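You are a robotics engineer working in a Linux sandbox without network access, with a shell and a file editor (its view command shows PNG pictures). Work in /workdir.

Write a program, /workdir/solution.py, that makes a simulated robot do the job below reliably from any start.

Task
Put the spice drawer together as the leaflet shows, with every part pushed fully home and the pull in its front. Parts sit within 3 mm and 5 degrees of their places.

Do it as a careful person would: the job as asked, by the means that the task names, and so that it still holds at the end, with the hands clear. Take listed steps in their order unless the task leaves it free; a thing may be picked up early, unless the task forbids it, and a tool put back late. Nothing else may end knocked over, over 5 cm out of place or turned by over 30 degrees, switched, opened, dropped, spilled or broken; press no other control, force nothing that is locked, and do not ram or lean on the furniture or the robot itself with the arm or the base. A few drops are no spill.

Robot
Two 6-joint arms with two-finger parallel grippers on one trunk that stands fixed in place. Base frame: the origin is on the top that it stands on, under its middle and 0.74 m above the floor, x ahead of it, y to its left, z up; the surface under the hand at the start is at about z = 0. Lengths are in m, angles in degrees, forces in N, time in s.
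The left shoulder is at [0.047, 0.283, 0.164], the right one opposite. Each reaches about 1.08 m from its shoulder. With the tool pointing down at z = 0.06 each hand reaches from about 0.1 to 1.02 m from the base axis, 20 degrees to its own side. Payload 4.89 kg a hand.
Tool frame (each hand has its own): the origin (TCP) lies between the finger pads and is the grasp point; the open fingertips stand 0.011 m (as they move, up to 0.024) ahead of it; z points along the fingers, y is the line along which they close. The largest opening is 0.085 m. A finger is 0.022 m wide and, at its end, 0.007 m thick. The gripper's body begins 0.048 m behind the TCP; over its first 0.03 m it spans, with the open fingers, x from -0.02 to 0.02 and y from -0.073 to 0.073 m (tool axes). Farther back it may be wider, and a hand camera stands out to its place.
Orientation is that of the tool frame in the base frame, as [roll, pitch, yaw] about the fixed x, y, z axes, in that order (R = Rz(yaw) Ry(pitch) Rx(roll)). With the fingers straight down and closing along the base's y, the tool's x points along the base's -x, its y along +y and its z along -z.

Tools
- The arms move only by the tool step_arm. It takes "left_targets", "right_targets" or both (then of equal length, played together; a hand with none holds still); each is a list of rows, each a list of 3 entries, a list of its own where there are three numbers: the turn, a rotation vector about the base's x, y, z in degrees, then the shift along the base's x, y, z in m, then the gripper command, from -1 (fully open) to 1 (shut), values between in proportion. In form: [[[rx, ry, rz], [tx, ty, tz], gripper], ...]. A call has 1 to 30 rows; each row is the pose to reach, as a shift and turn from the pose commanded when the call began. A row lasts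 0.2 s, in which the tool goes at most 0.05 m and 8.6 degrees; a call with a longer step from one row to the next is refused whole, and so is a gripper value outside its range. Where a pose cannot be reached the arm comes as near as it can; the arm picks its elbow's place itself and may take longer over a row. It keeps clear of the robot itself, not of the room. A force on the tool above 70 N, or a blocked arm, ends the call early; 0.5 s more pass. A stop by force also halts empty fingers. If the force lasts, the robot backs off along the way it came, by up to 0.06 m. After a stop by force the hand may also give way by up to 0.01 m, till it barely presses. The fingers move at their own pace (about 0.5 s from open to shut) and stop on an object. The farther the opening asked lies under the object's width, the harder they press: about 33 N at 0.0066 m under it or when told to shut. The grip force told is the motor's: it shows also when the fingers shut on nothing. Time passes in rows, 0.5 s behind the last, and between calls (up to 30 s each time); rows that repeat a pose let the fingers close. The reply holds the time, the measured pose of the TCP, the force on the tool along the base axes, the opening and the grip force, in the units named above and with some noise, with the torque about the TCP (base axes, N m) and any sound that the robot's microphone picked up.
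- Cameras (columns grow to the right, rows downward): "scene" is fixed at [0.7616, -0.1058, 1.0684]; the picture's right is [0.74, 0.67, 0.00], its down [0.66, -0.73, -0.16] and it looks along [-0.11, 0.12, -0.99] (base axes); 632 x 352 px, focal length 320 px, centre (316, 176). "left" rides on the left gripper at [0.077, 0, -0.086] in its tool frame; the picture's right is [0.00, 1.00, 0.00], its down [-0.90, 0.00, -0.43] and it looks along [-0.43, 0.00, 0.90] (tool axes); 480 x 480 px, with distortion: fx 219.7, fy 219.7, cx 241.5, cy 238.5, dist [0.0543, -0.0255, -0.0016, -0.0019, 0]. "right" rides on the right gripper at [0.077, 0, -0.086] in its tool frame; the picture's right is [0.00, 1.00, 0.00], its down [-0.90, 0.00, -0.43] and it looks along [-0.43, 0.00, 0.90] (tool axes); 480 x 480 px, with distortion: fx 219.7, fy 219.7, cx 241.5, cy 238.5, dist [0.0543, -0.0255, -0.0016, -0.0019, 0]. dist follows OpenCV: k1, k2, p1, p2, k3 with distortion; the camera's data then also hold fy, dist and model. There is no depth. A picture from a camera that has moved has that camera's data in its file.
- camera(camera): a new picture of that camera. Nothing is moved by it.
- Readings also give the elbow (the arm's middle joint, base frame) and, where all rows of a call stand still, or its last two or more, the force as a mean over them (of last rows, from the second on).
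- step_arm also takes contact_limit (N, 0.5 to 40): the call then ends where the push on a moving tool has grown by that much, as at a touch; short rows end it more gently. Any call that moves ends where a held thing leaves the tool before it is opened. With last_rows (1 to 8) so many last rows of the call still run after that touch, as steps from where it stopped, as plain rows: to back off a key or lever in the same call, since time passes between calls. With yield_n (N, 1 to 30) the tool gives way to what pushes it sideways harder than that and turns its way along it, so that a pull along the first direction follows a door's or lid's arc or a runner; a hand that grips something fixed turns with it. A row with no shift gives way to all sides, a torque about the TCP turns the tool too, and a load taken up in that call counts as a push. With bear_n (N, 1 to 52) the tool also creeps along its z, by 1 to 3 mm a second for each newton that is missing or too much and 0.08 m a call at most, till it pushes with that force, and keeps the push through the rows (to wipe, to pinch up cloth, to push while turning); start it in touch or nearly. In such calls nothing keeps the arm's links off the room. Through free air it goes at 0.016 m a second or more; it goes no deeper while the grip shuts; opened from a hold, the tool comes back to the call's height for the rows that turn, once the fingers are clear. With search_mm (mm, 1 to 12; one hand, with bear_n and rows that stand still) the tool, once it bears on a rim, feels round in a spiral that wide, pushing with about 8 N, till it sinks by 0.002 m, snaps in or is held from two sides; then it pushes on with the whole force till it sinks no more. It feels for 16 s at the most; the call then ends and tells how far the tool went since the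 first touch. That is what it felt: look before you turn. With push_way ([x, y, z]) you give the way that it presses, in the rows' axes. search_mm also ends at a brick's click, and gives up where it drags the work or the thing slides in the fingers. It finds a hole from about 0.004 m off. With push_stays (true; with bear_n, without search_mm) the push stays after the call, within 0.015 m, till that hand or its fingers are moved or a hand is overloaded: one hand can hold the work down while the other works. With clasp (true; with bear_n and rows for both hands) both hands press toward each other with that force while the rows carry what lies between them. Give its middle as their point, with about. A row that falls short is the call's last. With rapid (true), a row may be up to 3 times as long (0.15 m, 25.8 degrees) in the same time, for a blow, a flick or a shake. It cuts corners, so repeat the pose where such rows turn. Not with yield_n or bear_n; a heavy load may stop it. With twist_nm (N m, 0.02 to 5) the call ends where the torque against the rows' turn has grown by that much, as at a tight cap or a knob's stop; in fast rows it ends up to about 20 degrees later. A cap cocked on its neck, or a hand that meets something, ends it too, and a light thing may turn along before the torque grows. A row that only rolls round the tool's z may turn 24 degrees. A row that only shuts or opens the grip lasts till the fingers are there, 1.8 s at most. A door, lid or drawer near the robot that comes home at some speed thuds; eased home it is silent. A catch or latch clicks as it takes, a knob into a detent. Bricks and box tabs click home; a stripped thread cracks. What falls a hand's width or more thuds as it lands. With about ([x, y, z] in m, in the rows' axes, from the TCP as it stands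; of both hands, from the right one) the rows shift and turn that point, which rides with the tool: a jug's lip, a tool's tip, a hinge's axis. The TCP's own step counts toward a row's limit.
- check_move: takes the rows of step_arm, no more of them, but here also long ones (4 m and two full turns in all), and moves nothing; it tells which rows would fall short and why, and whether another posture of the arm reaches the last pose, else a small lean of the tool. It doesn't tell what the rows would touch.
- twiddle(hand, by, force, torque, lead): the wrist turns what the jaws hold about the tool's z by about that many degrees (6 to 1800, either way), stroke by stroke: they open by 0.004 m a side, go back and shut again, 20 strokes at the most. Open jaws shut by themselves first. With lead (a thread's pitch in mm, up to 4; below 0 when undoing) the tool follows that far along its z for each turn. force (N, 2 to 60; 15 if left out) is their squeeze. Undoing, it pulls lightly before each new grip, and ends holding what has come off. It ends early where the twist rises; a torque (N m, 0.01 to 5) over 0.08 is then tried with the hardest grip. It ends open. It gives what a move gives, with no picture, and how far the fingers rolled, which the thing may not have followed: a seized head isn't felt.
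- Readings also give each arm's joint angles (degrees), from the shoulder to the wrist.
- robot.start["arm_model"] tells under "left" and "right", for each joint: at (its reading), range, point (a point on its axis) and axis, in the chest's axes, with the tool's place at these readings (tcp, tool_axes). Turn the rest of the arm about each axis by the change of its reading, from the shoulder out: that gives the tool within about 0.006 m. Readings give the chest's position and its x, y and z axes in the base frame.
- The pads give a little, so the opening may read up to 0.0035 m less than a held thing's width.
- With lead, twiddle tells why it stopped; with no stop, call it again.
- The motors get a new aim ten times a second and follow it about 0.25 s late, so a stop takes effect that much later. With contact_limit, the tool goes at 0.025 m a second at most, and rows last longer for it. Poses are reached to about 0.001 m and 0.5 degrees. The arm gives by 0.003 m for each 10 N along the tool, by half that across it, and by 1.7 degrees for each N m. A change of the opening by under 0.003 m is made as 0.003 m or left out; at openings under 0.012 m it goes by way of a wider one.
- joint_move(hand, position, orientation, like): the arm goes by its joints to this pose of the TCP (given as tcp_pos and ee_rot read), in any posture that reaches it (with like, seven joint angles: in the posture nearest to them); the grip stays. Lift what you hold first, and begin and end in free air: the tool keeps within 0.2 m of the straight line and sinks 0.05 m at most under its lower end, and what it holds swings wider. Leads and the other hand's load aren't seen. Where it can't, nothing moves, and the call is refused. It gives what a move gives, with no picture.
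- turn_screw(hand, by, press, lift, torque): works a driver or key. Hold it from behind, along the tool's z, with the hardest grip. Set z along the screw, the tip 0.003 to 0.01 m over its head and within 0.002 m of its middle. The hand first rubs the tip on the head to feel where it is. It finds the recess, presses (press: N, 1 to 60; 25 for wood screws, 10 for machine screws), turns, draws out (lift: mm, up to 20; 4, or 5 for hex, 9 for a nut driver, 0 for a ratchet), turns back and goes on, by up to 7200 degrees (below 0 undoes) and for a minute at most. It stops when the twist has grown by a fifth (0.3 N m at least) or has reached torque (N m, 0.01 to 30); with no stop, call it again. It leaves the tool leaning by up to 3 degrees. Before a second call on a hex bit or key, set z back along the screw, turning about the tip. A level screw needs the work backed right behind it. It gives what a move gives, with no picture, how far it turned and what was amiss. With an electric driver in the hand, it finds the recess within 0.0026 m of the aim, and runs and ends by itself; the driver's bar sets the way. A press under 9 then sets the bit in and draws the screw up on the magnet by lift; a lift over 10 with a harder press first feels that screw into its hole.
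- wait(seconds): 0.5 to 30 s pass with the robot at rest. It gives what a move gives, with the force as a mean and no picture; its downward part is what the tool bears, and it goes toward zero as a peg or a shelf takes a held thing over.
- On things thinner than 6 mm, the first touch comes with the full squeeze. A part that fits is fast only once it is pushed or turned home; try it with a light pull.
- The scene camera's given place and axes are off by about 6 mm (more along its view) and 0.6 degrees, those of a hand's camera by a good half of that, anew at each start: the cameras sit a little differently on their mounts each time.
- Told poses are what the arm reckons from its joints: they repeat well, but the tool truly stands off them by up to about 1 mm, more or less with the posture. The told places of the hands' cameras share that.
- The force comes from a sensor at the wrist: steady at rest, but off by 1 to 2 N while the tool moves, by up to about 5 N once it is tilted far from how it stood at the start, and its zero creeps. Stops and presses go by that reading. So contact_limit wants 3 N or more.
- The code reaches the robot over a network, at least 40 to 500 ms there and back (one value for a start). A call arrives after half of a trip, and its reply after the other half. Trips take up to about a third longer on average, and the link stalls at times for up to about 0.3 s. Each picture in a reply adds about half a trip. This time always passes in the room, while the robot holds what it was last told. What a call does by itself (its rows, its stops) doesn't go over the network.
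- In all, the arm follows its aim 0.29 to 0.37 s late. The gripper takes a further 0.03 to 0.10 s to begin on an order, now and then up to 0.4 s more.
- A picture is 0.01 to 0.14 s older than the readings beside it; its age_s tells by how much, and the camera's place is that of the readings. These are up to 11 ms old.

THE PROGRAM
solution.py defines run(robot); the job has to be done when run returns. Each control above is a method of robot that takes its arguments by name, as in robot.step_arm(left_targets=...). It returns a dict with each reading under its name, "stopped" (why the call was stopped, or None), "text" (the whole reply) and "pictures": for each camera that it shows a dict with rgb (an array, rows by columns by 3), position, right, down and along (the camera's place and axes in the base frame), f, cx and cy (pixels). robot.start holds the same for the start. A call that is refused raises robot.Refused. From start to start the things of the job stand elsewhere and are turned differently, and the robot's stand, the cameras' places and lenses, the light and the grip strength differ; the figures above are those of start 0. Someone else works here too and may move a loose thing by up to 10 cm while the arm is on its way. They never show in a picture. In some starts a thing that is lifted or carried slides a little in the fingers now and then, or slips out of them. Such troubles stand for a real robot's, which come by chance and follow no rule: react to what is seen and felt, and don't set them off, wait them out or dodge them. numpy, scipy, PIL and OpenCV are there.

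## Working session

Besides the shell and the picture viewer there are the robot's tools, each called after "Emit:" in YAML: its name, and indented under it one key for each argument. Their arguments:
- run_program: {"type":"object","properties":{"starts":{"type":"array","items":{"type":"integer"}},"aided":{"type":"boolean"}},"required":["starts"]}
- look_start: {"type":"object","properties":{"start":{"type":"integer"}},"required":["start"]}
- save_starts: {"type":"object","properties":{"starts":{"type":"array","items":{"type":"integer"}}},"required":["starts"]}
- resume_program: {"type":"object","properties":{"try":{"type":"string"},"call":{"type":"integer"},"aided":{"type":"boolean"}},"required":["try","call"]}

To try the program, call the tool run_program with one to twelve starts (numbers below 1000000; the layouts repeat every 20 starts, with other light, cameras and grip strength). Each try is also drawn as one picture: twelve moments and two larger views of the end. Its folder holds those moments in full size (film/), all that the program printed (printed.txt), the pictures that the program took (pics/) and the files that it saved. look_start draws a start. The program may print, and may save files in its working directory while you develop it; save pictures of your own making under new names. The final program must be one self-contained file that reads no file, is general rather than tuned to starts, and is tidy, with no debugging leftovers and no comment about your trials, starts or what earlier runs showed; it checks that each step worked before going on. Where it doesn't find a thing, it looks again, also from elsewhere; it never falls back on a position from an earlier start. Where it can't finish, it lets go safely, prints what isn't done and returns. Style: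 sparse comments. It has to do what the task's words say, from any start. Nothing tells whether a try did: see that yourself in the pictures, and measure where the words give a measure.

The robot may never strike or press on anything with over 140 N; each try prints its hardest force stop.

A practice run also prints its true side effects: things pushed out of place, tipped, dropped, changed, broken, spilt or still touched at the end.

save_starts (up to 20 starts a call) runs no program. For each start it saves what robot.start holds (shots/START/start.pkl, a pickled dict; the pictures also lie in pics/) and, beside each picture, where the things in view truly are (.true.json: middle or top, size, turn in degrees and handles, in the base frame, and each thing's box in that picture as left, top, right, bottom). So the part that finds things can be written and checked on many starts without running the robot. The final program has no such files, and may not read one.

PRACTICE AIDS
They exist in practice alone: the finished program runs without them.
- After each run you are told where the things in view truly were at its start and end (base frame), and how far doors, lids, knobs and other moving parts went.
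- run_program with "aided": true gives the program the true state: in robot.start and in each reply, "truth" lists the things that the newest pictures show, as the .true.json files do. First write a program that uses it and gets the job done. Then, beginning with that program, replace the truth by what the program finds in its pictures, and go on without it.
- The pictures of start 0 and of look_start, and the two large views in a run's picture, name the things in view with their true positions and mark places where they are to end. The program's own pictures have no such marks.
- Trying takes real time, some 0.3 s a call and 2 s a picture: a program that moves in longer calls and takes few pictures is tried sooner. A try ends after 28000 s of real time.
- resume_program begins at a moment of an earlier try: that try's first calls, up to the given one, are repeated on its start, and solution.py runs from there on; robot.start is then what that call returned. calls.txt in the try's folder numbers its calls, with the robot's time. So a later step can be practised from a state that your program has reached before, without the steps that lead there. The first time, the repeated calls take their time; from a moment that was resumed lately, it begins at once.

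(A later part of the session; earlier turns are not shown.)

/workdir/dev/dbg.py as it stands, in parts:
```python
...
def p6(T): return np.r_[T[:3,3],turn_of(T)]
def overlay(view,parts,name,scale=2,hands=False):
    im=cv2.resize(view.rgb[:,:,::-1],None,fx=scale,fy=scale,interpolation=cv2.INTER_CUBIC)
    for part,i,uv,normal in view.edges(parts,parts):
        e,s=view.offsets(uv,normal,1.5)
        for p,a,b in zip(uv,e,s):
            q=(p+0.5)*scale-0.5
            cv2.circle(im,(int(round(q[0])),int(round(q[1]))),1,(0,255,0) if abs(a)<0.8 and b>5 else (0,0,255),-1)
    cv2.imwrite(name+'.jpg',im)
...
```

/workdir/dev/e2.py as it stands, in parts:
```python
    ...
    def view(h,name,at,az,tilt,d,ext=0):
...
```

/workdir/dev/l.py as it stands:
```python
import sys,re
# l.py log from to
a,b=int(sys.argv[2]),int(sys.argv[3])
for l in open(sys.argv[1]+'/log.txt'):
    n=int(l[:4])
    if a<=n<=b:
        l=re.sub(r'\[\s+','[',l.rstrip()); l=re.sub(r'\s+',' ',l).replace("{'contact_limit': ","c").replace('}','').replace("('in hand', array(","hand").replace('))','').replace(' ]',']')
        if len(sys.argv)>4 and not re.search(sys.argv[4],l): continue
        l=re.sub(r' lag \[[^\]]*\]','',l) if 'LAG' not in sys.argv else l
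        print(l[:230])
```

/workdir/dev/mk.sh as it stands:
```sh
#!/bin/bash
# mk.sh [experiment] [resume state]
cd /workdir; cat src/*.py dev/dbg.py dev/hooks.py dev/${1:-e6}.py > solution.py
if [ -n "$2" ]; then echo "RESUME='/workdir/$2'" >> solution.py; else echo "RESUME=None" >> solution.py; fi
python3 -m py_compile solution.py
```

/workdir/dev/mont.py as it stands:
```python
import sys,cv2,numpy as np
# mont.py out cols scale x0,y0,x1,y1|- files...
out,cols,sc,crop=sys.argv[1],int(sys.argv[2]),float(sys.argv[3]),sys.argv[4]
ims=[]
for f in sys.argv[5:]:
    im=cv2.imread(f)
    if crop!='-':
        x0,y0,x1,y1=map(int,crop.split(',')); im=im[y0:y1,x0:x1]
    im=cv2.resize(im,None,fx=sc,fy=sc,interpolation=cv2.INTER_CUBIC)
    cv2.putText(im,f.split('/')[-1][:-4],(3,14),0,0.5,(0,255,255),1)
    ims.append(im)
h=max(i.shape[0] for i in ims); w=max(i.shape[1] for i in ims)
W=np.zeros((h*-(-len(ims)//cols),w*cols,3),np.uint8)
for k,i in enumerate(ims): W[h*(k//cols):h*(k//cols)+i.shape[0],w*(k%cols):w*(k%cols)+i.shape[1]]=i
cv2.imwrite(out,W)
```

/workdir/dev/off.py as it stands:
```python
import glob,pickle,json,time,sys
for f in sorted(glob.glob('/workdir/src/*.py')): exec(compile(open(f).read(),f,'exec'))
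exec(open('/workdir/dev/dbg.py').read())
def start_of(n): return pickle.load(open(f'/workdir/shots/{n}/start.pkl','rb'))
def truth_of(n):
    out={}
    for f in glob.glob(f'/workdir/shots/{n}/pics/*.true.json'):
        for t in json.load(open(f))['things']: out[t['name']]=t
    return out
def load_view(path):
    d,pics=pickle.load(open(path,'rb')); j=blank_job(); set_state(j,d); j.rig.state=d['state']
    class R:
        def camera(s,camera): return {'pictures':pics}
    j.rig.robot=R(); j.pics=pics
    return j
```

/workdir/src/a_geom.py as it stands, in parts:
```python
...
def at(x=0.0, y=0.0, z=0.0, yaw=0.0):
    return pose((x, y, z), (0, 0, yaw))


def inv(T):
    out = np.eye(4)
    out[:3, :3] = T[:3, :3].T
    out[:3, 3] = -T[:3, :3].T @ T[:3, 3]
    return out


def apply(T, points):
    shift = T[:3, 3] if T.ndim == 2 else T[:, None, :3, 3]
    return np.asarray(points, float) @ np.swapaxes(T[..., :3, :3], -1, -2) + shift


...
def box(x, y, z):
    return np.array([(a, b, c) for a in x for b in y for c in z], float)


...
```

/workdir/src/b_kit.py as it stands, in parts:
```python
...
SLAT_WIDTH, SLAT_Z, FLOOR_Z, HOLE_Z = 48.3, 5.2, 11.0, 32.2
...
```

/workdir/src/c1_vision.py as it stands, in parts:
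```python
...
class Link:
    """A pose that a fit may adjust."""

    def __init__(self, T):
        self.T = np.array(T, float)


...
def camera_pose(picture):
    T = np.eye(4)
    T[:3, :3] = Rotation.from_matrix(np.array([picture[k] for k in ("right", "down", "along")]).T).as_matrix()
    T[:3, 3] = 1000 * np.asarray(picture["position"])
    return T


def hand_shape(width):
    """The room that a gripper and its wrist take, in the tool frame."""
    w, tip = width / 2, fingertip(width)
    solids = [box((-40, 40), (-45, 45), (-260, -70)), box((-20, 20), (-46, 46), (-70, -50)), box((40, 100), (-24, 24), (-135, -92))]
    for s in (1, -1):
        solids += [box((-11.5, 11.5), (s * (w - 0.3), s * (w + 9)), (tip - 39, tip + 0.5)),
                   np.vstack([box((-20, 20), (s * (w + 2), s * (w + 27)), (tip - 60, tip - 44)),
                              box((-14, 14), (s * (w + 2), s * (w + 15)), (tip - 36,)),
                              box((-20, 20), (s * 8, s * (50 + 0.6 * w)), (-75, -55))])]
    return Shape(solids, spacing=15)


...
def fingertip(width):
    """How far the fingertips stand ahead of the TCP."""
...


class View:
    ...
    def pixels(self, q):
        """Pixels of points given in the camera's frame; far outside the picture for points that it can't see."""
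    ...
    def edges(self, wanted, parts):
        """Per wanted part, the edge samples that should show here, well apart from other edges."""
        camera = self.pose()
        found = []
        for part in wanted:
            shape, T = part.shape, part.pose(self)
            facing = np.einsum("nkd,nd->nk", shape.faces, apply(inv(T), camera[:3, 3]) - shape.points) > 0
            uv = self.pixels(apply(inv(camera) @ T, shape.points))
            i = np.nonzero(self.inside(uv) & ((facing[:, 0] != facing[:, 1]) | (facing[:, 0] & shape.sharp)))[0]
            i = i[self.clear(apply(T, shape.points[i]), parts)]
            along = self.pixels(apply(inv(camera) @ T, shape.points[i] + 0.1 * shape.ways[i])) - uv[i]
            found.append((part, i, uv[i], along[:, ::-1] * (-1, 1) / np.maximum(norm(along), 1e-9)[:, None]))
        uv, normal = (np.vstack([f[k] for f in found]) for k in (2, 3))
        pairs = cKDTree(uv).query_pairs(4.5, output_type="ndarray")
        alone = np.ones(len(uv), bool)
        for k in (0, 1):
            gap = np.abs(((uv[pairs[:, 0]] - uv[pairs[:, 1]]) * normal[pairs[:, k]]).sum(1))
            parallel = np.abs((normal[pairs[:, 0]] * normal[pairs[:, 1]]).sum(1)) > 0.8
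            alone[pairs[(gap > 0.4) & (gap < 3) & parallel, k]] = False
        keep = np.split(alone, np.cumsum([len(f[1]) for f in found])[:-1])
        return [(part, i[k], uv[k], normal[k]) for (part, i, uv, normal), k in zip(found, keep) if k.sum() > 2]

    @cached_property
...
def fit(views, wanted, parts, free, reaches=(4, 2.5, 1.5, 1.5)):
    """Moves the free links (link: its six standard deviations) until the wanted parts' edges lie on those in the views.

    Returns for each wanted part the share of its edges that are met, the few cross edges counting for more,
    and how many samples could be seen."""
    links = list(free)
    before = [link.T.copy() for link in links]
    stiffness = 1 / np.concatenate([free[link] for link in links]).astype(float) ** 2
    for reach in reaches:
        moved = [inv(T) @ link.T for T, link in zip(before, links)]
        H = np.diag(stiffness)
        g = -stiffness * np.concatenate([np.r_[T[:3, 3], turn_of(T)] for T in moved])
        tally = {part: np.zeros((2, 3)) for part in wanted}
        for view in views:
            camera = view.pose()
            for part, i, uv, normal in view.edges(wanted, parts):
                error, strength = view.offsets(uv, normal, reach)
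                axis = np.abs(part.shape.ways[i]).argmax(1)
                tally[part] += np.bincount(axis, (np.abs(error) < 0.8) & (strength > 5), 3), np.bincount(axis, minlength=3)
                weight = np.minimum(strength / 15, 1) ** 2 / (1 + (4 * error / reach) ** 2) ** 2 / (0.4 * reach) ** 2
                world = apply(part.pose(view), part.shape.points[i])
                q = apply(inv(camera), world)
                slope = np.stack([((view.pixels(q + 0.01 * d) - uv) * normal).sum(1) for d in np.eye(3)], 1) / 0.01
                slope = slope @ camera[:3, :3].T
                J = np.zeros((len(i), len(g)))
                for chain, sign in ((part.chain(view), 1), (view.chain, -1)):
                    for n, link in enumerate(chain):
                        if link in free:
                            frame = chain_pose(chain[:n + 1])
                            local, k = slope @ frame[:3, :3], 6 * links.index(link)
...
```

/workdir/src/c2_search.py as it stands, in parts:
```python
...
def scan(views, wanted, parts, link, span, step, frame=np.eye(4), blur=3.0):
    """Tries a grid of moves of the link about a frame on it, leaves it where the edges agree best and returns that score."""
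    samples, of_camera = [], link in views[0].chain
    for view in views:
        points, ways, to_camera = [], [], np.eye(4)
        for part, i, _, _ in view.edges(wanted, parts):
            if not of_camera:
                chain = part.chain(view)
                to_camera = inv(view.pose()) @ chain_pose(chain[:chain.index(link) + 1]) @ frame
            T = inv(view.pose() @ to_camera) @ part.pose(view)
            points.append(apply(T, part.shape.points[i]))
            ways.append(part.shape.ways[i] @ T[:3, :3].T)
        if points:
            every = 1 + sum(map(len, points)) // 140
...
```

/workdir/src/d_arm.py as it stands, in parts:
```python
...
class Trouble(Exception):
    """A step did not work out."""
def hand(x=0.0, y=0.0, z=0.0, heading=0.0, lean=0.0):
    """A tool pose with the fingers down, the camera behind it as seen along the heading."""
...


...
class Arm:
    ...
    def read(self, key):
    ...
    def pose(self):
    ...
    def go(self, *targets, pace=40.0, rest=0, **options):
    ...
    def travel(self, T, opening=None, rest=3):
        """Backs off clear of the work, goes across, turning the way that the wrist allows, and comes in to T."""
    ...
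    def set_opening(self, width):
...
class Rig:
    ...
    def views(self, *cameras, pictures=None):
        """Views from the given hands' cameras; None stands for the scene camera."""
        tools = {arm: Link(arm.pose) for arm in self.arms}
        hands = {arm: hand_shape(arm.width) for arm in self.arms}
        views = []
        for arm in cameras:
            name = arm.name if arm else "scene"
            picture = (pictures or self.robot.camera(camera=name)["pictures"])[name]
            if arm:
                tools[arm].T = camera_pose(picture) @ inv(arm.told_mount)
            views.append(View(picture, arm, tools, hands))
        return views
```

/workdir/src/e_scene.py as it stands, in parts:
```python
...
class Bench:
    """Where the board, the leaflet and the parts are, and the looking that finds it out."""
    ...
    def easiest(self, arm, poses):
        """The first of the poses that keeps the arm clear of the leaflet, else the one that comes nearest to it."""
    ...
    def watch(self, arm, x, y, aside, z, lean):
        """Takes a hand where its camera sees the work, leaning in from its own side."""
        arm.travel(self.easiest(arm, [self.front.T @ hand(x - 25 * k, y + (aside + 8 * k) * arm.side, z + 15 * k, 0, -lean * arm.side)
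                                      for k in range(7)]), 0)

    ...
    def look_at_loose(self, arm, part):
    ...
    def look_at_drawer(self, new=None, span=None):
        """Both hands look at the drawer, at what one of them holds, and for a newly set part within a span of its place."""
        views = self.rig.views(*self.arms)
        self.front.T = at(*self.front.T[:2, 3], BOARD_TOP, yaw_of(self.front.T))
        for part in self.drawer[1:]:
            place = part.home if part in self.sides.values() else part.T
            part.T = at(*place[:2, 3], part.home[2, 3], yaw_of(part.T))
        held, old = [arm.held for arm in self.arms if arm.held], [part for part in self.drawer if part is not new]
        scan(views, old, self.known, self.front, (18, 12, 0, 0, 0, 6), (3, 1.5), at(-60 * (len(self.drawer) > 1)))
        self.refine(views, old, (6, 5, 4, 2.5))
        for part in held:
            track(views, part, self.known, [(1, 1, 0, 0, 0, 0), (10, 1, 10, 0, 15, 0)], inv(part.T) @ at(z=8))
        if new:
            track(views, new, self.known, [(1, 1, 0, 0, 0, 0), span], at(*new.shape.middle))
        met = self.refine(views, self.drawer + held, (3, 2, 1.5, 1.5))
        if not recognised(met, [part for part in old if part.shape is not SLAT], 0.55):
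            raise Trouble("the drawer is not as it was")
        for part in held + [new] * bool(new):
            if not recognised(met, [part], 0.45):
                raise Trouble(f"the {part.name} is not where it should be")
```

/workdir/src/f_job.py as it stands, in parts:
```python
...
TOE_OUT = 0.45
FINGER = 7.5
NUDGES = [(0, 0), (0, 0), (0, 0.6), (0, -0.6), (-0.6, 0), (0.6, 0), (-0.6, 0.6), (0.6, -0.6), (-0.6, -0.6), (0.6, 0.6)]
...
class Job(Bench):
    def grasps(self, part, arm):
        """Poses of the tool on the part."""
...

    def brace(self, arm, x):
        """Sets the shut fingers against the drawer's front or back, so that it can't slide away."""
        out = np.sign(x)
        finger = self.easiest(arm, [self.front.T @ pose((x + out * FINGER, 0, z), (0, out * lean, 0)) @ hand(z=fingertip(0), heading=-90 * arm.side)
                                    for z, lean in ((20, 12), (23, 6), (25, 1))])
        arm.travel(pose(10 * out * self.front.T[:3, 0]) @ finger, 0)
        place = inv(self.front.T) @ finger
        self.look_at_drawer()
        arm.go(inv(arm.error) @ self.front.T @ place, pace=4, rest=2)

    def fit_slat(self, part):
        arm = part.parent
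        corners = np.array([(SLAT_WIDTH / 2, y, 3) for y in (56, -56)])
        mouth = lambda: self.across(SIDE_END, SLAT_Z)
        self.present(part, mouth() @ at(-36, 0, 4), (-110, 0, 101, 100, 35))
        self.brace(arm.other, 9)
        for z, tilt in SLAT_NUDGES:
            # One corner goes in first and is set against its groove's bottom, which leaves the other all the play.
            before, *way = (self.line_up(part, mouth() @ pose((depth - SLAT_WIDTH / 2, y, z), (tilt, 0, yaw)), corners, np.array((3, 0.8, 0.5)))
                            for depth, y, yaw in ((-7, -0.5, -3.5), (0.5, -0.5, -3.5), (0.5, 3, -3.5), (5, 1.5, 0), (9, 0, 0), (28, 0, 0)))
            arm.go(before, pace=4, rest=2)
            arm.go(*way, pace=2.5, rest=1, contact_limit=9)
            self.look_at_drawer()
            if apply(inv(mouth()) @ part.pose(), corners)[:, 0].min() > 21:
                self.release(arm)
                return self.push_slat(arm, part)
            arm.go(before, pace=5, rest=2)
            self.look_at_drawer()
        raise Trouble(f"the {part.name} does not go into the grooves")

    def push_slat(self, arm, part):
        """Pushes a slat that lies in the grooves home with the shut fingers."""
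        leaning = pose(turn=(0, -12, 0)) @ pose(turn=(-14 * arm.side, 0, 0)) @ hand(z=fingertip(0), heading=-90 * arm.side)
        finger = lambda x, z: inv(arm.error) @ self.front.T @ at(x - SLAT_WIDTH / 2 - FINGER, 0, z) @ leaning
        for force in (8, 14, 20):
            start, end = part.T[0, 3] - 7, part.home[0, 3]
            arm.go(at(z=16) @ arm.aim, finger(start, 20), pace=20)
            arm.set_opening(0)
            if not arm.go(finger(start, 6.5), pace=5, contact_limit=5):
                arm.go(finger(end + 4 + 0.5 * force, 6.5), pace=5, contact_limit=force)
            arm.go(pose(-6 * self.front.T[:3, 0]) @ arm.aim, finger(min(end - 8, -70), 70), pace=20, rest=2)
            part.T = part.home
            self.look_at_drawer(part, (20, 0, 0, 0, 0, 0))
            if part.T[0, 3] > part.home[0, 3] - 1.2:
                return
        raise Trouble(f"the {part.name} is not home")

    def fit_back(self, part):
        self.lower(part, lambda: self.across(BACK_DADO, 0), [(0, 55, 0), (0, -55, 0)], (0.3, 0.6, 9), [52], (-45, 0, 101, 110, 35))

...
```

View /workdir/v/m.png

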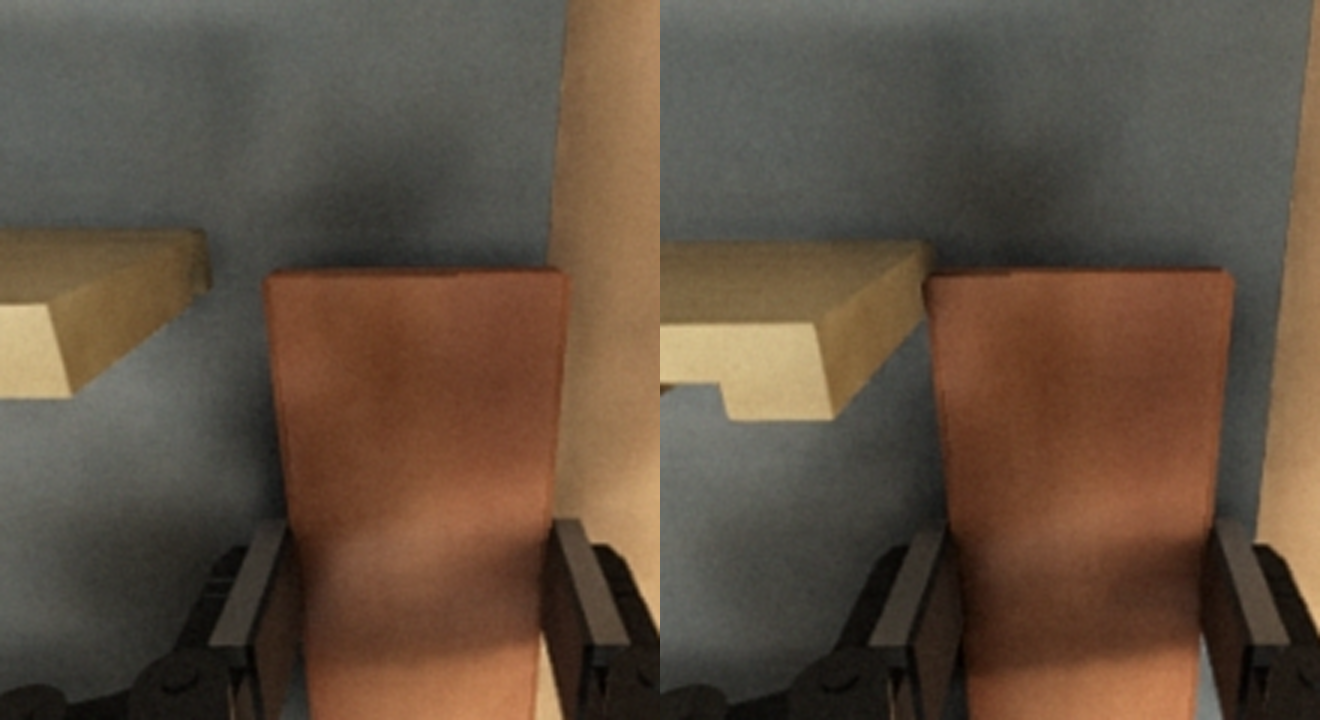

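```bash
cd /workdir && python3 dev/mont.py v/m.png 2 1.4 100,180,560,700 runs/022_start4/v018_right.jpg runs/022_start4/v019_right.jpg
```

```text
(no output)
```

View /workdir/v/m.png

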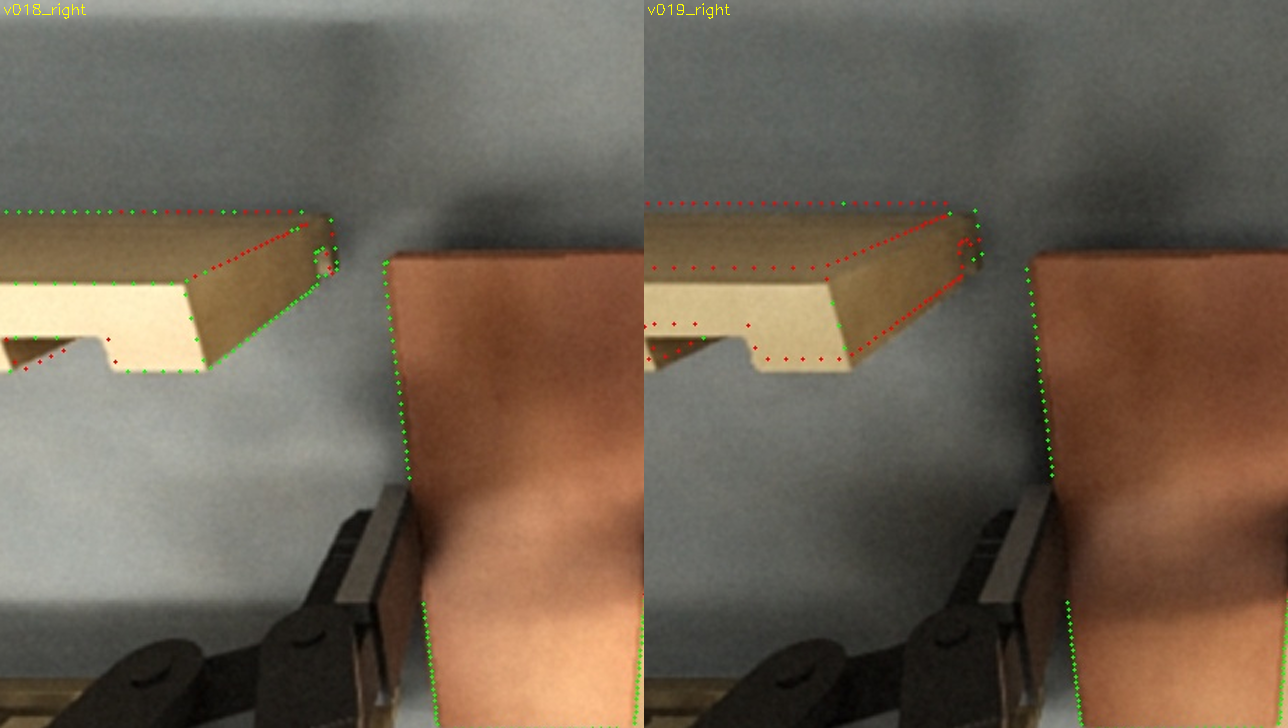

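```bash
cd /workdir && cat > dev/t_slat.py <<'EOF'
exec(open('/workdir/dev/off.py').read())
ims=[]
for f,cam in (('v017','right'),('v018','right'),('v018','left')):
    j=load_view(f'runs/022_start4/{f}.pkl'); arm=j.arms[cam=='right']; p=j.slats[0]
    if f=='v017': j.look_at_loose(arm,p); print(p6(arm.error))
    v=j.rig.views(arm)[0]; k=4
    im=cv2.resize(v.rgb[:,:,::-1],None,fx=k,fy=k,interpolation=cv2.INTER_CUBIC)
    for q in [p]+list(j.sides.values()):
        uv=v.pixels(apply(inv(v.pose())@q.pose(v),q.shape.points))
        for u in uv: cv2.circle(im,tuple(int(x) for x in (u+.5)*k),1,(0,255,0),-1)
    c=v.pixels(apply(inv(v.pose())@p.pose(v),[(0,56,3),(0,-56,3)]))
    for u in (c if f=='v017' or cam=='left' else c[c[:,1].argmin()][None]):
        x,y=(u*k).astype(int); ims.append(im[y-110:y+110,max(x-320,0):max(x-320,0)+640])
ims.append(ims[-1]*0)
cv2.imwrite('v/m.png',np.vstack([np.hstack(ims[i:i+2]) for i in (0,2,4)]))
EOF
python3 dev/t_slat.py
```

```text
[ 1.13  0.26  0.56 -0.02  0.07  0.07]
```

View /workdir/v/m.png

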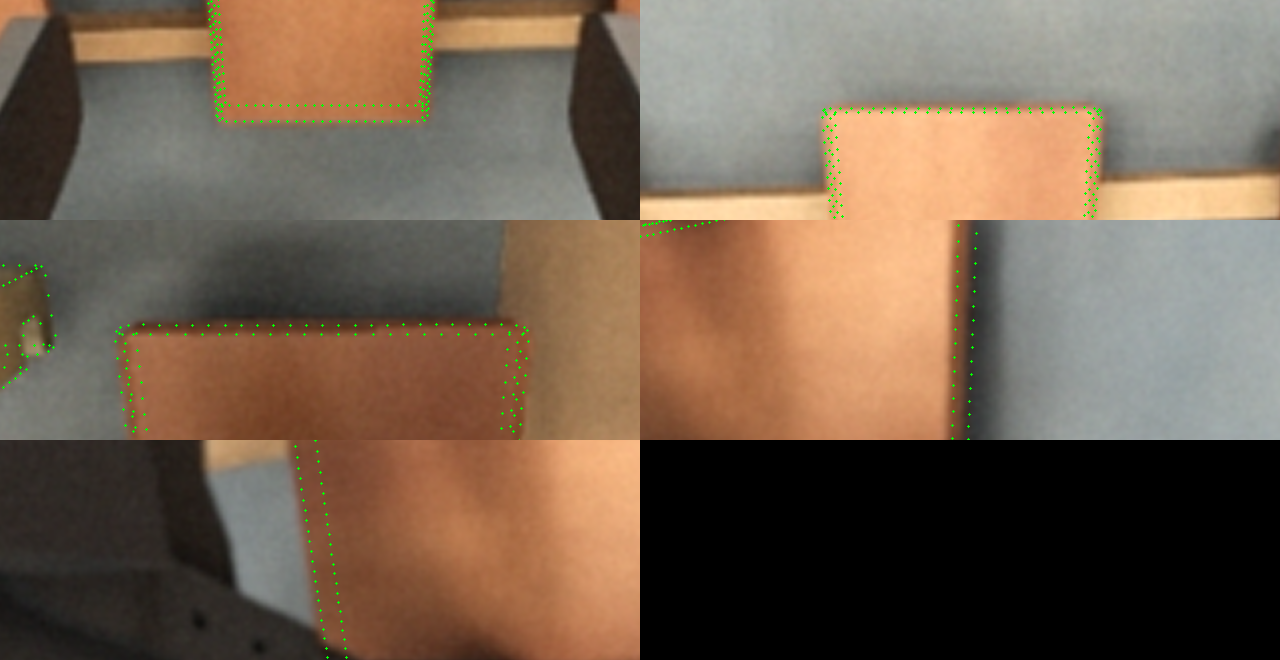

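```bash
cd /workdir && python3 - <<'EOF'
p='src/c1_vision.py'; s=open(p).read()
s=s.replace('''    """A pose that a fit may adjust."""

    def __init__(self, T):
        self.T = np.array(T, float)
''','''    """A pose that a fit may adjust; it is drawn toward its anchor, or without one toward where it was."""

    def __init__(self, T, anchor=None):
        self.T, self.anchor = np.array(T, float), anchor
''')
s=s.replace('''"""Per wanted part, the edge samples that should show here, well apart from other edges."""''','''"""Per wanted part, the edge samples that should show here: pixels, normals, and which lie well apart from other edges."""''')
s=s.replace('''        keep = np.split(alone, np.cumsum([len(f[1]) for f in found])[:-1])
        return [(part, i[k], uv[k], normal[k]) for (part, i, uv, normal), k in zip(found, keep) if k.sum() > 2]
''','''        alone = np.split(alone, np.cumsum([len(f[1]) for f in found])[:-1])
        return [(*f, a) for f, a in zip(found, alone) if len(a) > 2]
''')
s=s.replace("    before = [link.T.copy() for link in links]","    before = [link.T if link.anchor is None else link.anchor for link in links]")
s=s.replace("for part, i, uv, normal in view.edges(wanted, parts):\n                error","for part, i, uv, normal, alone in view.edges(wanted, parts):\n                error")
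s=s.replace("np.bincount(axis, (np.abs(error) < 0.8) & (strength > 5), 3), np.bincount(axis, minlength=3)","np.bincount(axis, alone & (np.abs(error) < 0.8) & (strength > 5), 3), np.bincount(axis, alone, 3)")
s=s.replace("/ (0.4 * reach) ** 2\n","/ (0.4 * reach) ** 2\n                weight[~alone] *= 0.25\n")
open(p,'w').write(s)
p='src/c2_search.py'; s=open(p).read()
s=s.replace("for part, i, _, _ in view.edges(wanted, parts):","for part, i, *_ in view.edges(wanted, parts):")
open(p,'w').write(s)
p='src/d_arm.py'; s=open(p).read()
s=s.replace("tools = {arm: Link(arm.pose) for arm in self.arms}","tools = {arm: Link(arm.pose, arm.pose) for arm in self.arms}")
s=s.replace("tools[arm].T = camera_pose(picture) @ inv(arm.told_mount)","tools[arm].T = tools[arm].anchor = camera_pose(picture) @ inv(arm.told_mount)")
open(p,'w').write(s)
p='dev/dbg.py'; s=open(p).read()
s=s.replace("for part,i,uv,normal in","for part,i,uv,normal,al in").replace("for p,a,b in zip(uv,e,s):","for p,a,b,c in zip(uv,e,s,al):").replace("(0,255,0) if abs(a)<0.8 and b>5 else (0,0,255)","(0,255,0) if abs(a)<0.8 and b>5 else (0,0,255) if c else (255,128,0)")
open(p,'w').write(s)
p='src/e_scene.py'; s=open(p).read()
s=s.replace('''        self.refine(views, old, (6, 5, 4, 2.5))
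''','''        for view in views:
            scan([view], old, self.known, view.tools[view.arm], (3, 3, 1.5, 0, 0, 0), (1.5, 1))
        self.refine(views, old, (6, 4, 2.5))
''')
open(p,'w').write(s)
EOF
cat > dev/t_mouth.py <<'EOF'
exec(open('/workdir/dev/off.py').read())
_r=Bench.refine
def refine(j,views,wanted,*a):
    met=_r(j,views,wanted,*a); j.met,j.vs=met,views; return met
Bench.refine=refine
def gaps(j,p):
    return [-s*apply(inv(j.sides[s].pose())@p.pose(),(24*np.sign((inv(j.front.T)@p.pose())[0,0]),s*56.3,3))[1] for s in (1,-1)]
if __name__=='__main__':
  for f in sys.argv[2:]:
    j=load_view(f'{sys.argv[1]}/{f}.pkl'); arm=[a for a in j.arms if a.held][0]; p=arm.held
    for g in j.grasps(p,arm)[:1]: p.grasp=g
    t=time.time()
    try: j.look_at_drawer()
    except Trouble as e: print(e)
    print(f,'%.1fs'%(time.time()-t),' | '.join('%.2f/%d'%q for q in j.met.values()),'hand',p6(p.T@p.grasp),'gaps',np.array(gaps(j,p)),'z %.2f'%(inv(j.front.T)@p.pose())[2,3])
    print('    front',p6(inv(j.board.T)@j.front.T)[[0,1,5]],[p6(inv(q.home)@q.T)[[1,3,5]] for q in j.sides.values()],[apply(a.error,a.pose[:3,3])-a.pose[:3,3] for a in j.arms])
    for v in j.vs: overlay(v,j.known,'v/%s_%s'%(f,v.arm.name))
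EOF
python3 dev/t_mouth.py runs/022_start4 v018 v019 v020; python3 dev/t_mouth.py runs/020_start4 v005
```

```text
Traceback (most recent call last):
  File "/workdir/dev/t_mouth.py", line 13, in <module>
    try: j.look_at_drawer()
         ~~~~~~~~~~~~~~~~^^
  File "/workdir/src/e_scene.py", line 126, in look_at_drawer
    scan([view], old, self.known, view.tools[view.arm], (3, 3, 1.5, 0, 0, 0), (1.5, 1))
    ~~~~^^^^^^^^^^^^^^^^^^^^^^^^^^^^^^^^^^^^^^^^^^^^^^^^^^^^^^^^^^^^^^^^^^^^^^^^^^^^^^^
  File "/workdir/src/c2_search.py", line 33, in scan
    moves, around = grid(np.round(span / step).astype(int)) * step, grid(np.sign(span))
                                                                    ~~~~^^^^^^^^^^^^^^^
  File "/workdir/src/c2_search.py", line 12, in grid
    return np.array(list(product(*(range(-n, n + 1) for n in counts))), float)
                         ~~~~~~~^^^^^^^^^^^^^^^^^^^^^^^^^^^^^^^^^^^^^
  File "/workdir/src/c2_search.py", line 12, in <genexpr>
    return np.array(list(product(*(range(-n, n + 1) for n in counts))), float)
                                   ~~~~~^^^^^^^^^^^
TypeError: 'numpy.float64' object cannot be interpreted as an integer
Traceback (most recent call last):
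  File "/workdir/dev/t_mouth.py", line 13, in <module>
    try: j.look_at_drawer()
         ~~~~~~~~~~~~~~~~^^
  File "/workdir/src/e_scene.py", line 126, in look_at_drawer
    scan([view], old, self.known, view.tools[view.arm], (3, 3, 1.5, 0, 0, 0), (1.5, 1))
    ~~~~^^^^^^^^^^^^^^^^^^^^^^^^^^^^^^^^^^^^^^^^^^^^^^^^^^^^^^^^^^^^^^^^^^^^^^^^^^^^^^^
  File "/workdir/src/c2_search.py", line 33, in scan
    moves, around = grid(np.round(span / step).astype(int)) * step, grid(np.sign(span))
                                                                    ~~~~^^^^^^^^^^^^^^^
  File "/workdir/src/c2_search.py", line 12, in grid
    return np.array(list(product(*(range(-n, n + 1) for n in counts))), float)
                         ~~~~~~~^^^^^^^^^^^^^^^^^^^^^^^^^^^^^^^^^^^^^
  File "/workdir/src/c2_search.py", line 12, in <genexpr>
    return np.array(list(product(*(range(-n, n + 1) for n in counts))), float)
                                   ~~~~~^^^^^^^^^^^
TypeError: 'numpy.float64' object cannot be interpreted as an integer
```

```bash
cd /workdir && sed -i 's/grid(np.sign(span))/grid(np.sign(span).astype(int))/' src/c2_search.py && sed -i 's/view.tools\[view.arm\], (3, 3, 1.5, 0, 0, 0), (1.5, 1))/view.tools[view.arm], (3, 3, 1.5, 0, 0, 0), (1.5, 1), view.arm.mount.T)/' src/e_scene.py && python3 dev/t_mouth.py runs/022_start4 v018 v019 v020; python3 dev/t_mouth.py runs/020_start4 v005
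```

```text
v018 0.5s 0.80/85 | 0.85/189 | 0.78/458 | 0.90/236 hand [-1.32 -0.29  0.37 -0.11  0.2  -0.21] gaps [2.99 1.14] z 9.31
    front [63.52  0.55  0.32] [array([-0.14, -0.26, -0.69]), array([ 0.04, -0.21,  0.07])] [array([ 0.05,  0.54, -0.17]), array([ 0.84, -1.82,  0.  ])]
v019 0.4s 0.82/172 | 0.95/126 | 0.72/336 | 0.89/106 hand [-1.07 -0.32  0.24 -0.13  0.19 -0.2 ] gaps [3.27 0.86] z 9.42
    front [63.54  0.42  0.05] [array([-0.11,  0.12, -0.38]), array([-0.55, -0.18,  0.2 ])] [array([ 0.91,  0.82, -0.08]), array([ 0.81, -2.13,  0.32])]
the drawer is not as it was
v020 0.4s 0.11/171 | 0.69/153 | 0.81/339 | 0.94/102 hand [-0.81 -0.22 -0.02  0.01  0.2   0.19] gaps [ 0.89 -0.78] z 5.46
    front [65.45 -0.68 -1.23] [array([1.2 , 0.15, 1.33]), array([ 0.62, -0.13,  0.54])] [array([ 0.61,  1.1 , -0.03]), array([ 1.06, -2.14,  0.57])]
v005 0.5s 0.76/81 | 0.83/186 | 0.70/453 | 0.90/235 hand [-0.03 -0.53 -0.03  0.16  0.11  0.09] gaps [ 2.64 -0.05] z 9.20
    front [64.53 -0.83 -0.01] [array([-0.17, -0.29, -0.2 ]), array([-0.49, -0.1 , -0.1 ])] [array([-0.01,  0.27, -0.27]), array([ 0.78, -1.76,  0.02])]
```

```bash
cd /workdir && python3 - <<'EOF'
exec(open('/workdir/dev/off.py').read())
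ims=[]
for f in ('v019','v020'):
    j=load_view(f'runs/022_start4/{f}.pkl'); a=j.arms[0]; v=j.rig.views(a)[0]; k=3
    im=cv2.resize((255*(v.rgb[:,:,::-1]/255)**0.55).astype(np.uint8),None,fx=k,fy=k,interpolation=cv2.INTER_CUBIC)
    tip=fingertip(0)
    pts=[(11,y,tip-s) for y in (-7.5,7.5,-12,12) for s in (0,10,20,30,40)]
    for u in v.pixels(apply(inv(a.mount.T),pts)): cv2.circle(im,tuple(int(x) for x in (u+.5)*k),2,(0,255,0),-1)
    ims.append(im[200*k:420*k,130*k:350*k])
cv2.imwrite('v/m.png',np.hstack(ims))
EOF
```

```text
(no output)
```

View /workdir/v/m.png

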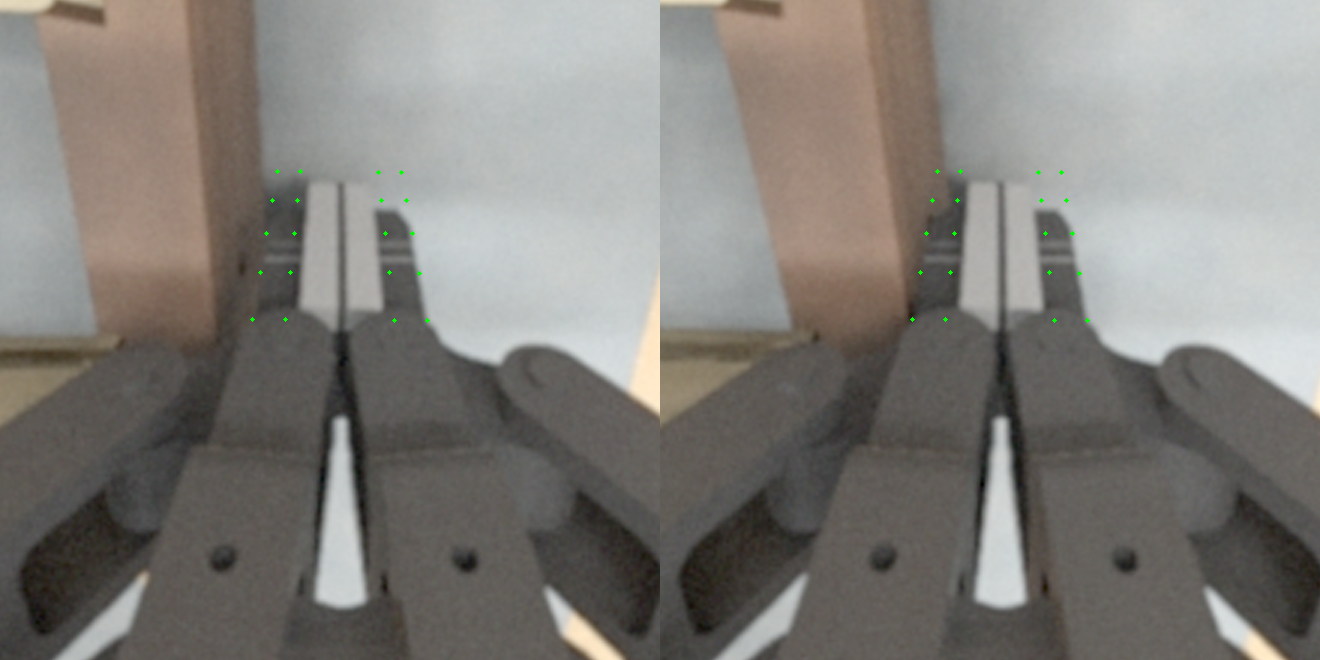

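```bash
cd /workdir && python3 - <<'EOF'
p='src/c1_vision.py'; s=open(p).read()
s=s.replace('''        solids += [box((-11.5, 11.5), (s * (w - 0.3), s * (w + 9)), (tip - 39, tip + 0.5)),
''','''        solids += [box((-11.5, 11.5), (s * (w - 0.3), s * (w + 8)), (tip - 39, tip + 0.5)),
                   box((-9, 9), (s * w, s * (w + 13.5)), (tip - 39, tip - 9)),
''')
open(p,'w').write(s)
p='src/f_job.py'; s=open(p).read()
a=s.index('    def brace(self'); b=s.index('    def fit_slat(')
s=s[:a]+'''    def brace(self, arm, x):
        """Sets the shut fingers against the drawer's front or back, so that it can't slide away."""
        out = np.sign(x)
        finger = self.easiest(arm, [self.front.T @ pose((x + out * gap, 0, z), (0, out * lean, 0)) @ hand(z=fingertip(0), heading=-90 * arm.side)
                                    for gap, z, lean in ((9, 10, 20), (10.5, 14, 12), (12, 22, 6), (13, 25, 1))])
        arm.travel(pose(10 * out * self.front.T[:3, 0]) @ finger, 0, rest=0)
        arm.go(inv(arm.error) @ finger, pace=4, rest=3)
        self.look_at_drawer()

'''+s[b:]
s=s.replace("FINGER = 7.5","FINGER = 7.0")
open(p,'w').write(s)
EOF
dev/mk.sh e6 runs/022_start4/s075.pkl
```

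```text
(no output)
```

Emit:
resume_program:
  try: "022_start4"
  call: 75
  aided: true

```text
start 4: the program crashed; ended at 244 s after 39 calls; force stops 0; side effects: none; picture: runs/023_start4/film.png
truly, at the start (base frame, m): left drawer side middle [0.521, -0.215, 0.035], turned 90.0 degrees; right drawer side middle [0.521, 0.105, 0.035], turned 90.0 degrees; cedar bottom slat middle [0.455, -0.355, 0.021], turned 93.0 degrees; cedar bottom slat middle [0.54, -0.355, 0.021], turned 88.0 degrees; cedar bottom slat middle [0.625, -0.355, 0.021], turned 92.0 degrees; ash drawer back middle [0.44, 0.235, 0.035], turned 90.0 degrees; long cherry divider middle [0.5, 0.245, 0.027], turned 90.0 degrees; short cherry divider middle [0.56, 0.235, 0.027], turned 90.0 degrees; turned beech pull middle [0.649, 0.201, 0.022], turned 90.0 degrees; walnut drawer front middle [0.614, -0.055, 0.038], turned 90.0 degrees; spice drawer kit board middle [0.55, -0.055, 0.011], turned 90.0 degrees
truly, at the end (base frame, m): left drawer side middle [0.525, -0.112, 0.035], turned 91.0 degrees; right drawer side middle [0.525, 0.003, 0.035], turned 90.0 degrees; cedar bottom slat middle [0.455, -0.355, 0.021], turned 93.0 degrees; cedar bottom slat middle [0.574, -0.055, 0.017], turned -88.0 degrees; cedar bottom slat middle [0.625, -0.355, 0.021], turned 92.0 degrees; ash drawer back middle [0.44, 0.235, 0.035], turned 90.0 degrees; long cherry divider middle [0.5, 0.245, 0.027], turned 90.0 degrees; turned beech pull middle [0.649, 0.201, 0.022], turned 93.0 degrees; walnut drawer front middle [0.613, -0.054, 0.038], turned 90.0 degrees; spice drawer kit board middle [0.55, -0.055, 0.011], turned 90.0 degrees; spice drawer leaflet middle [0.204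, 0.025, 0.133], turned 93.0 degrees
 114   243 TROUBLE the first slat is not home
Traceback (most recent call last):
  File "solution.py", line 1208, in run
    if p.parent is not j.front: j.install(p)
                                ~~~~~~~~~^^^
  File "solution.py", line 1149, in <lambda>
    old=getattr(cls,name); setattr(cls,name,lambda self,*a,**k:f(old,self,*a,**k))
                                                               ~^^^^^^^^^^^^^^^^^
  File "solution.py", line 1184, in _
    save(j,'s%03d'%CALLS[0]); log('INSTALL',part.name); old(j,part)
                                                        ~~~^^^^^^^^
  File "solution.py", line 1102, in install
    fitting.get(part.shape, self.fit_side)(part)
    ~~~~~~~~~~~~~~~~~~~~~~~~~~~~~~~~~~~~~~^^^^^^
  File "solution.py", line 1059, in fit_slat
    return self.push_slat(arm, part)
           ~~~~~~~~~~~~~~^^^^^^^^^^^
  File "solution.py", line 1079, in push_slat
    raise Trouble(f"the {part.name} is not home")
<run_path>.Trouble: the first slat is not home
```

```bash
cd /workdir && python3 dev/l.py runs/023_start4 88 107 . LAG | cut -c1-170
```

```text
 88 203 l 6 at [636. -54.6 57.8] lag [0. 0.4 -0.2] F [0.9 -0.1 -1.] M [0.03 0.15 0.] w 0.0
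 90 203 look 3 front 0.88/156 | right side 0.96/137 | left side 0.81/343 | first slat 0.94/108
 90 203 front [63.38 0.42 9.29 0.04 0.01 0.09]
 90 203 right side [-0.13 -0.07 0.01 0.11 0.01 -0.38]
 90 203 left side [0.18 -0.42 0.01 -0.19 0.08 0.21]
 90 203 first slat hand[-0.78, -0.3 , 0.56, -0.11, 0.31, -0.06]
 91 206 r 4 at [407.4 -53.5 34.1] lag [0.4 0.5 0.1] F [0.1 0.2 0.1] M [-0.04 0. 0.] w 47.9 part [-172.41 0.03 0.72 -0.04 0.63 -3.29]
 92 210 r 19 c9 at [441.7 -52.8 33.7] lag [-0.3 0.2 0.7] F [-0.4 0.1 1.5] M [0.06 -0.09 0.01] w 47.9 part [-137.78 0.6 0.37 -0.36 -0.47 0.01]
 94 210 look 4 front 0.86/166 | right side 0.82/157 | left side 0.74/366 | first slat 0.84/104
 94 210 front [63.39 0.71 9.3 0.04 0.01 0.19]
 94 210 right side [0.36 -0.1 0.01 0.11 0.04 -0.38]
 94 210 left side [0.12 -0.28 0.01 -0.12 0.02 0.57]
 94 210 first slat hand[-0.63, -0.28, 0.4 , -0.15, 0.27, 0.03]
 95 214 r 1 at [441.6 -52.9 32.5] lag [-0.4 0.1 -0.5] F [-0.3 0.5 1.9] M [-0.08 -0.05 -0.01] w 57.6
 96 215 r 4 at [399. -58.2 51.1] lag [0. -0.2 0.1] F [1. 0.6 1.2] M [-0.13 0.17 0.04] w 57.6
 97 217 r 1 at [399.1 -58.1 50.9] lag [0.1 -0.1 -0.1] F [1.3 0.4 1.] M [-0.1 0.2 0.05] w 0.0
 98 218 r 3 c5 at [399.4 -57.8 38.] lag [0.4 0.2 0.] F [0.5 0.3 1.7] M [-0.12 0.12 0.04] w 0.0
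 99 225 r 30 c8 at [535.6 -57.9 37.5] lag [-0.01 0.1 -0.5] F [0.8 -0.7 1.9] M [0.02 0.16 0.08] w 0.0 stopped in row 30 (right hand): the force on the tool changed by as m
 100 228 r 7 at [506.2 -58.2 100.7] lag [-0.8 -0.2 -0.3] F [1.1 -0.3 0.8] M [0. 0.17 0.05] w 0.0
 102 228 look 5 front 0.93/451 | right side 0.91/324 | left side 0.87/511 | first slat 0.80/131
 102 228 front [63.44 0.55 9.15 0.04 0.05 0.14]
 102 228 right side [0.07 0.15 0.01 0.09 0.03 -0.37]
 102 228 left side [0.19 0.28 0.05 0.03 0.12 0.72]
 102 228 first slat [-6.25 -0.01 -0.1 -0. 0.97 0.69]
 103 231 r 5 at [530.5 -59. 51.6] lag [-0.5 0. -0.4] F [1.1 -0.1 1.3] M [-0.06 0.18 0.04] w 0.0
 104 232 r 1 at [530.6 -59.3 51.9] lag [-0.4 -0.3 -0.1] F [0.5 -0.1 1.8] M [-0.06 0.13 0.04] w 0.0
 105 233 r 3 c5 at [530.4 -59.2 50.7] lag [-0.5 -0.2 0.06] F [1. -0.1 0.7] M [-0.02 0.15 0.07] w 0.0 stopped in row 3 (right hand): the force on the tool changed by as mu
 106 235 r 6 at [506.6 -59.3 101.9] lag [-0.4 -0.3 -0.1] F [1.3 -0.4 0.9] M [0.01 0.2 0.08] w 0.0
```

```bash
cd /workdir && cat > dev/raw.py <<'EOF'
# raw.py out cols scale  pkl:cam:x0,y0,x1,y1 ...
import sys,pickle,cv2,numpy as np
out,cols,sc=sys.argv[1],int(sys.argv[2]),float(sys.argv[3]); ims=[]
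for a in sys.argv[4:]:
    f,cam,*c=a.split(':'); im=np.array(pickle.load(open(f,'rb'))[1][cam]['rgb'])[:,:,::-1]
    if c: x0,y0,x1,y1=map(int,c[0].split(',')); im=im[y0:y1,x0:x1]
    ims.append(cv2.resize((255*(im/255)**0.75).astype(np.uint8),None,fx=sc,fy=sc,interpolation=cv2.INTER_CUBIC))
h=max(i.shape[0] for i in ims); w=max(i.shape[1] for i in ims)
W=np.zeros((h*-(-len(ims)//cols),w*cols,3),np.uint8)
for k,i in enumerate(ims): W[h*(k//cols):h*(k//cols)+i.shape[0],w*(k%cols):w*(k%cols)+i.shape[1]]=i
cv2.imwrite(out,W)
EOF
python3 dev/raw.py v/m.png 2 2.2 runs/023_start4/v005.pkl:right:20,60,300,340 runs/023_start4/v005.pkl:left:0,60,280,340
```

```text
(no output)
```

View /workdir/v/m.png

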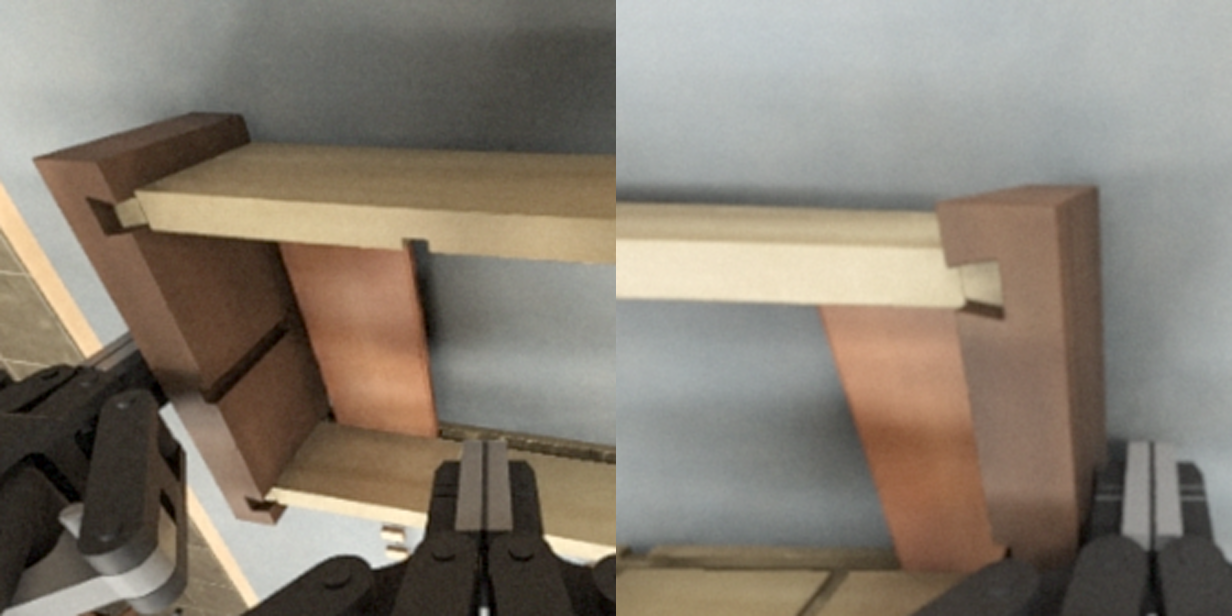

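```bash
cd /workdir && python3 - <<'EOF'
p='src/c1_vision.py'; s=open(p).read()
s=s.replace("box((-20, 20), (s * 8, s * (50 + 0.6 * w)), (-75, -55))","box((-20, 20), (s * 8, s * (62 + 0.28 * w)), (-85, -60))")
open(p,'w').write(s)
p='src/e_scene.py'; s=open(p).read()
s=s.replace("(aside + 8 * k)","(aside + 10 * k)")
open(p,'w').write(s)
p='src/f_job.py'; s=open(p).read()
a=s.index('    def push_slat('); b=s.index('    def fit_back(')
s=s[:a]+'''    def push_slat(self, arm, part):
        """Pushes a slat that lies in the grooves home with the shut fingers, leaning away from the other hand."""
        def finger(x, z=0):
            edge = pose((x - SLAT_WIDTH / 2, 0, SLAT_Z + 3 + z), (0, -np.clip(35 + 0.2 * x, 5, 28), 0))
            return inv(arm.error) @ self.front.T @ edge @ hand(-FINGER, 0, fingertip(0), -90 * arm.side)
        for force in (8, 14, 20):
            start, end = part.T[0, 3] - 7, part.home[0, 3]
            arm.go(at(z=16) @ arm.aim, finger(start, 16), pace=20)
            arm.set_opening(0)
            if not arm.go(finger(start), pace=5, contact_limit=5):
                arm.go(finger(end), finger(end + 4 + 0.5 * force), pace=5, contact_limit=force)
            arm.go(pose(-6 * self.front.T[:3, 0]) @ arm.aim, finger(min(end - 8, -70), 65), pace=20, rest=2)
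            part.T = part.home
            self.look_at_drawer(part, (20, 0, 0, 0, 0, 0))
            if part.T[0, 3] > part.home[0, 3] - 1.2:
                return
        raise Trouble(f"the {part.name} is not home")

'''+s[b:]
open(p,'w').write(s)
EOF
dev/mk.sh e6 runs/022_start4/s075.pkl
```

```text
(no output)
```

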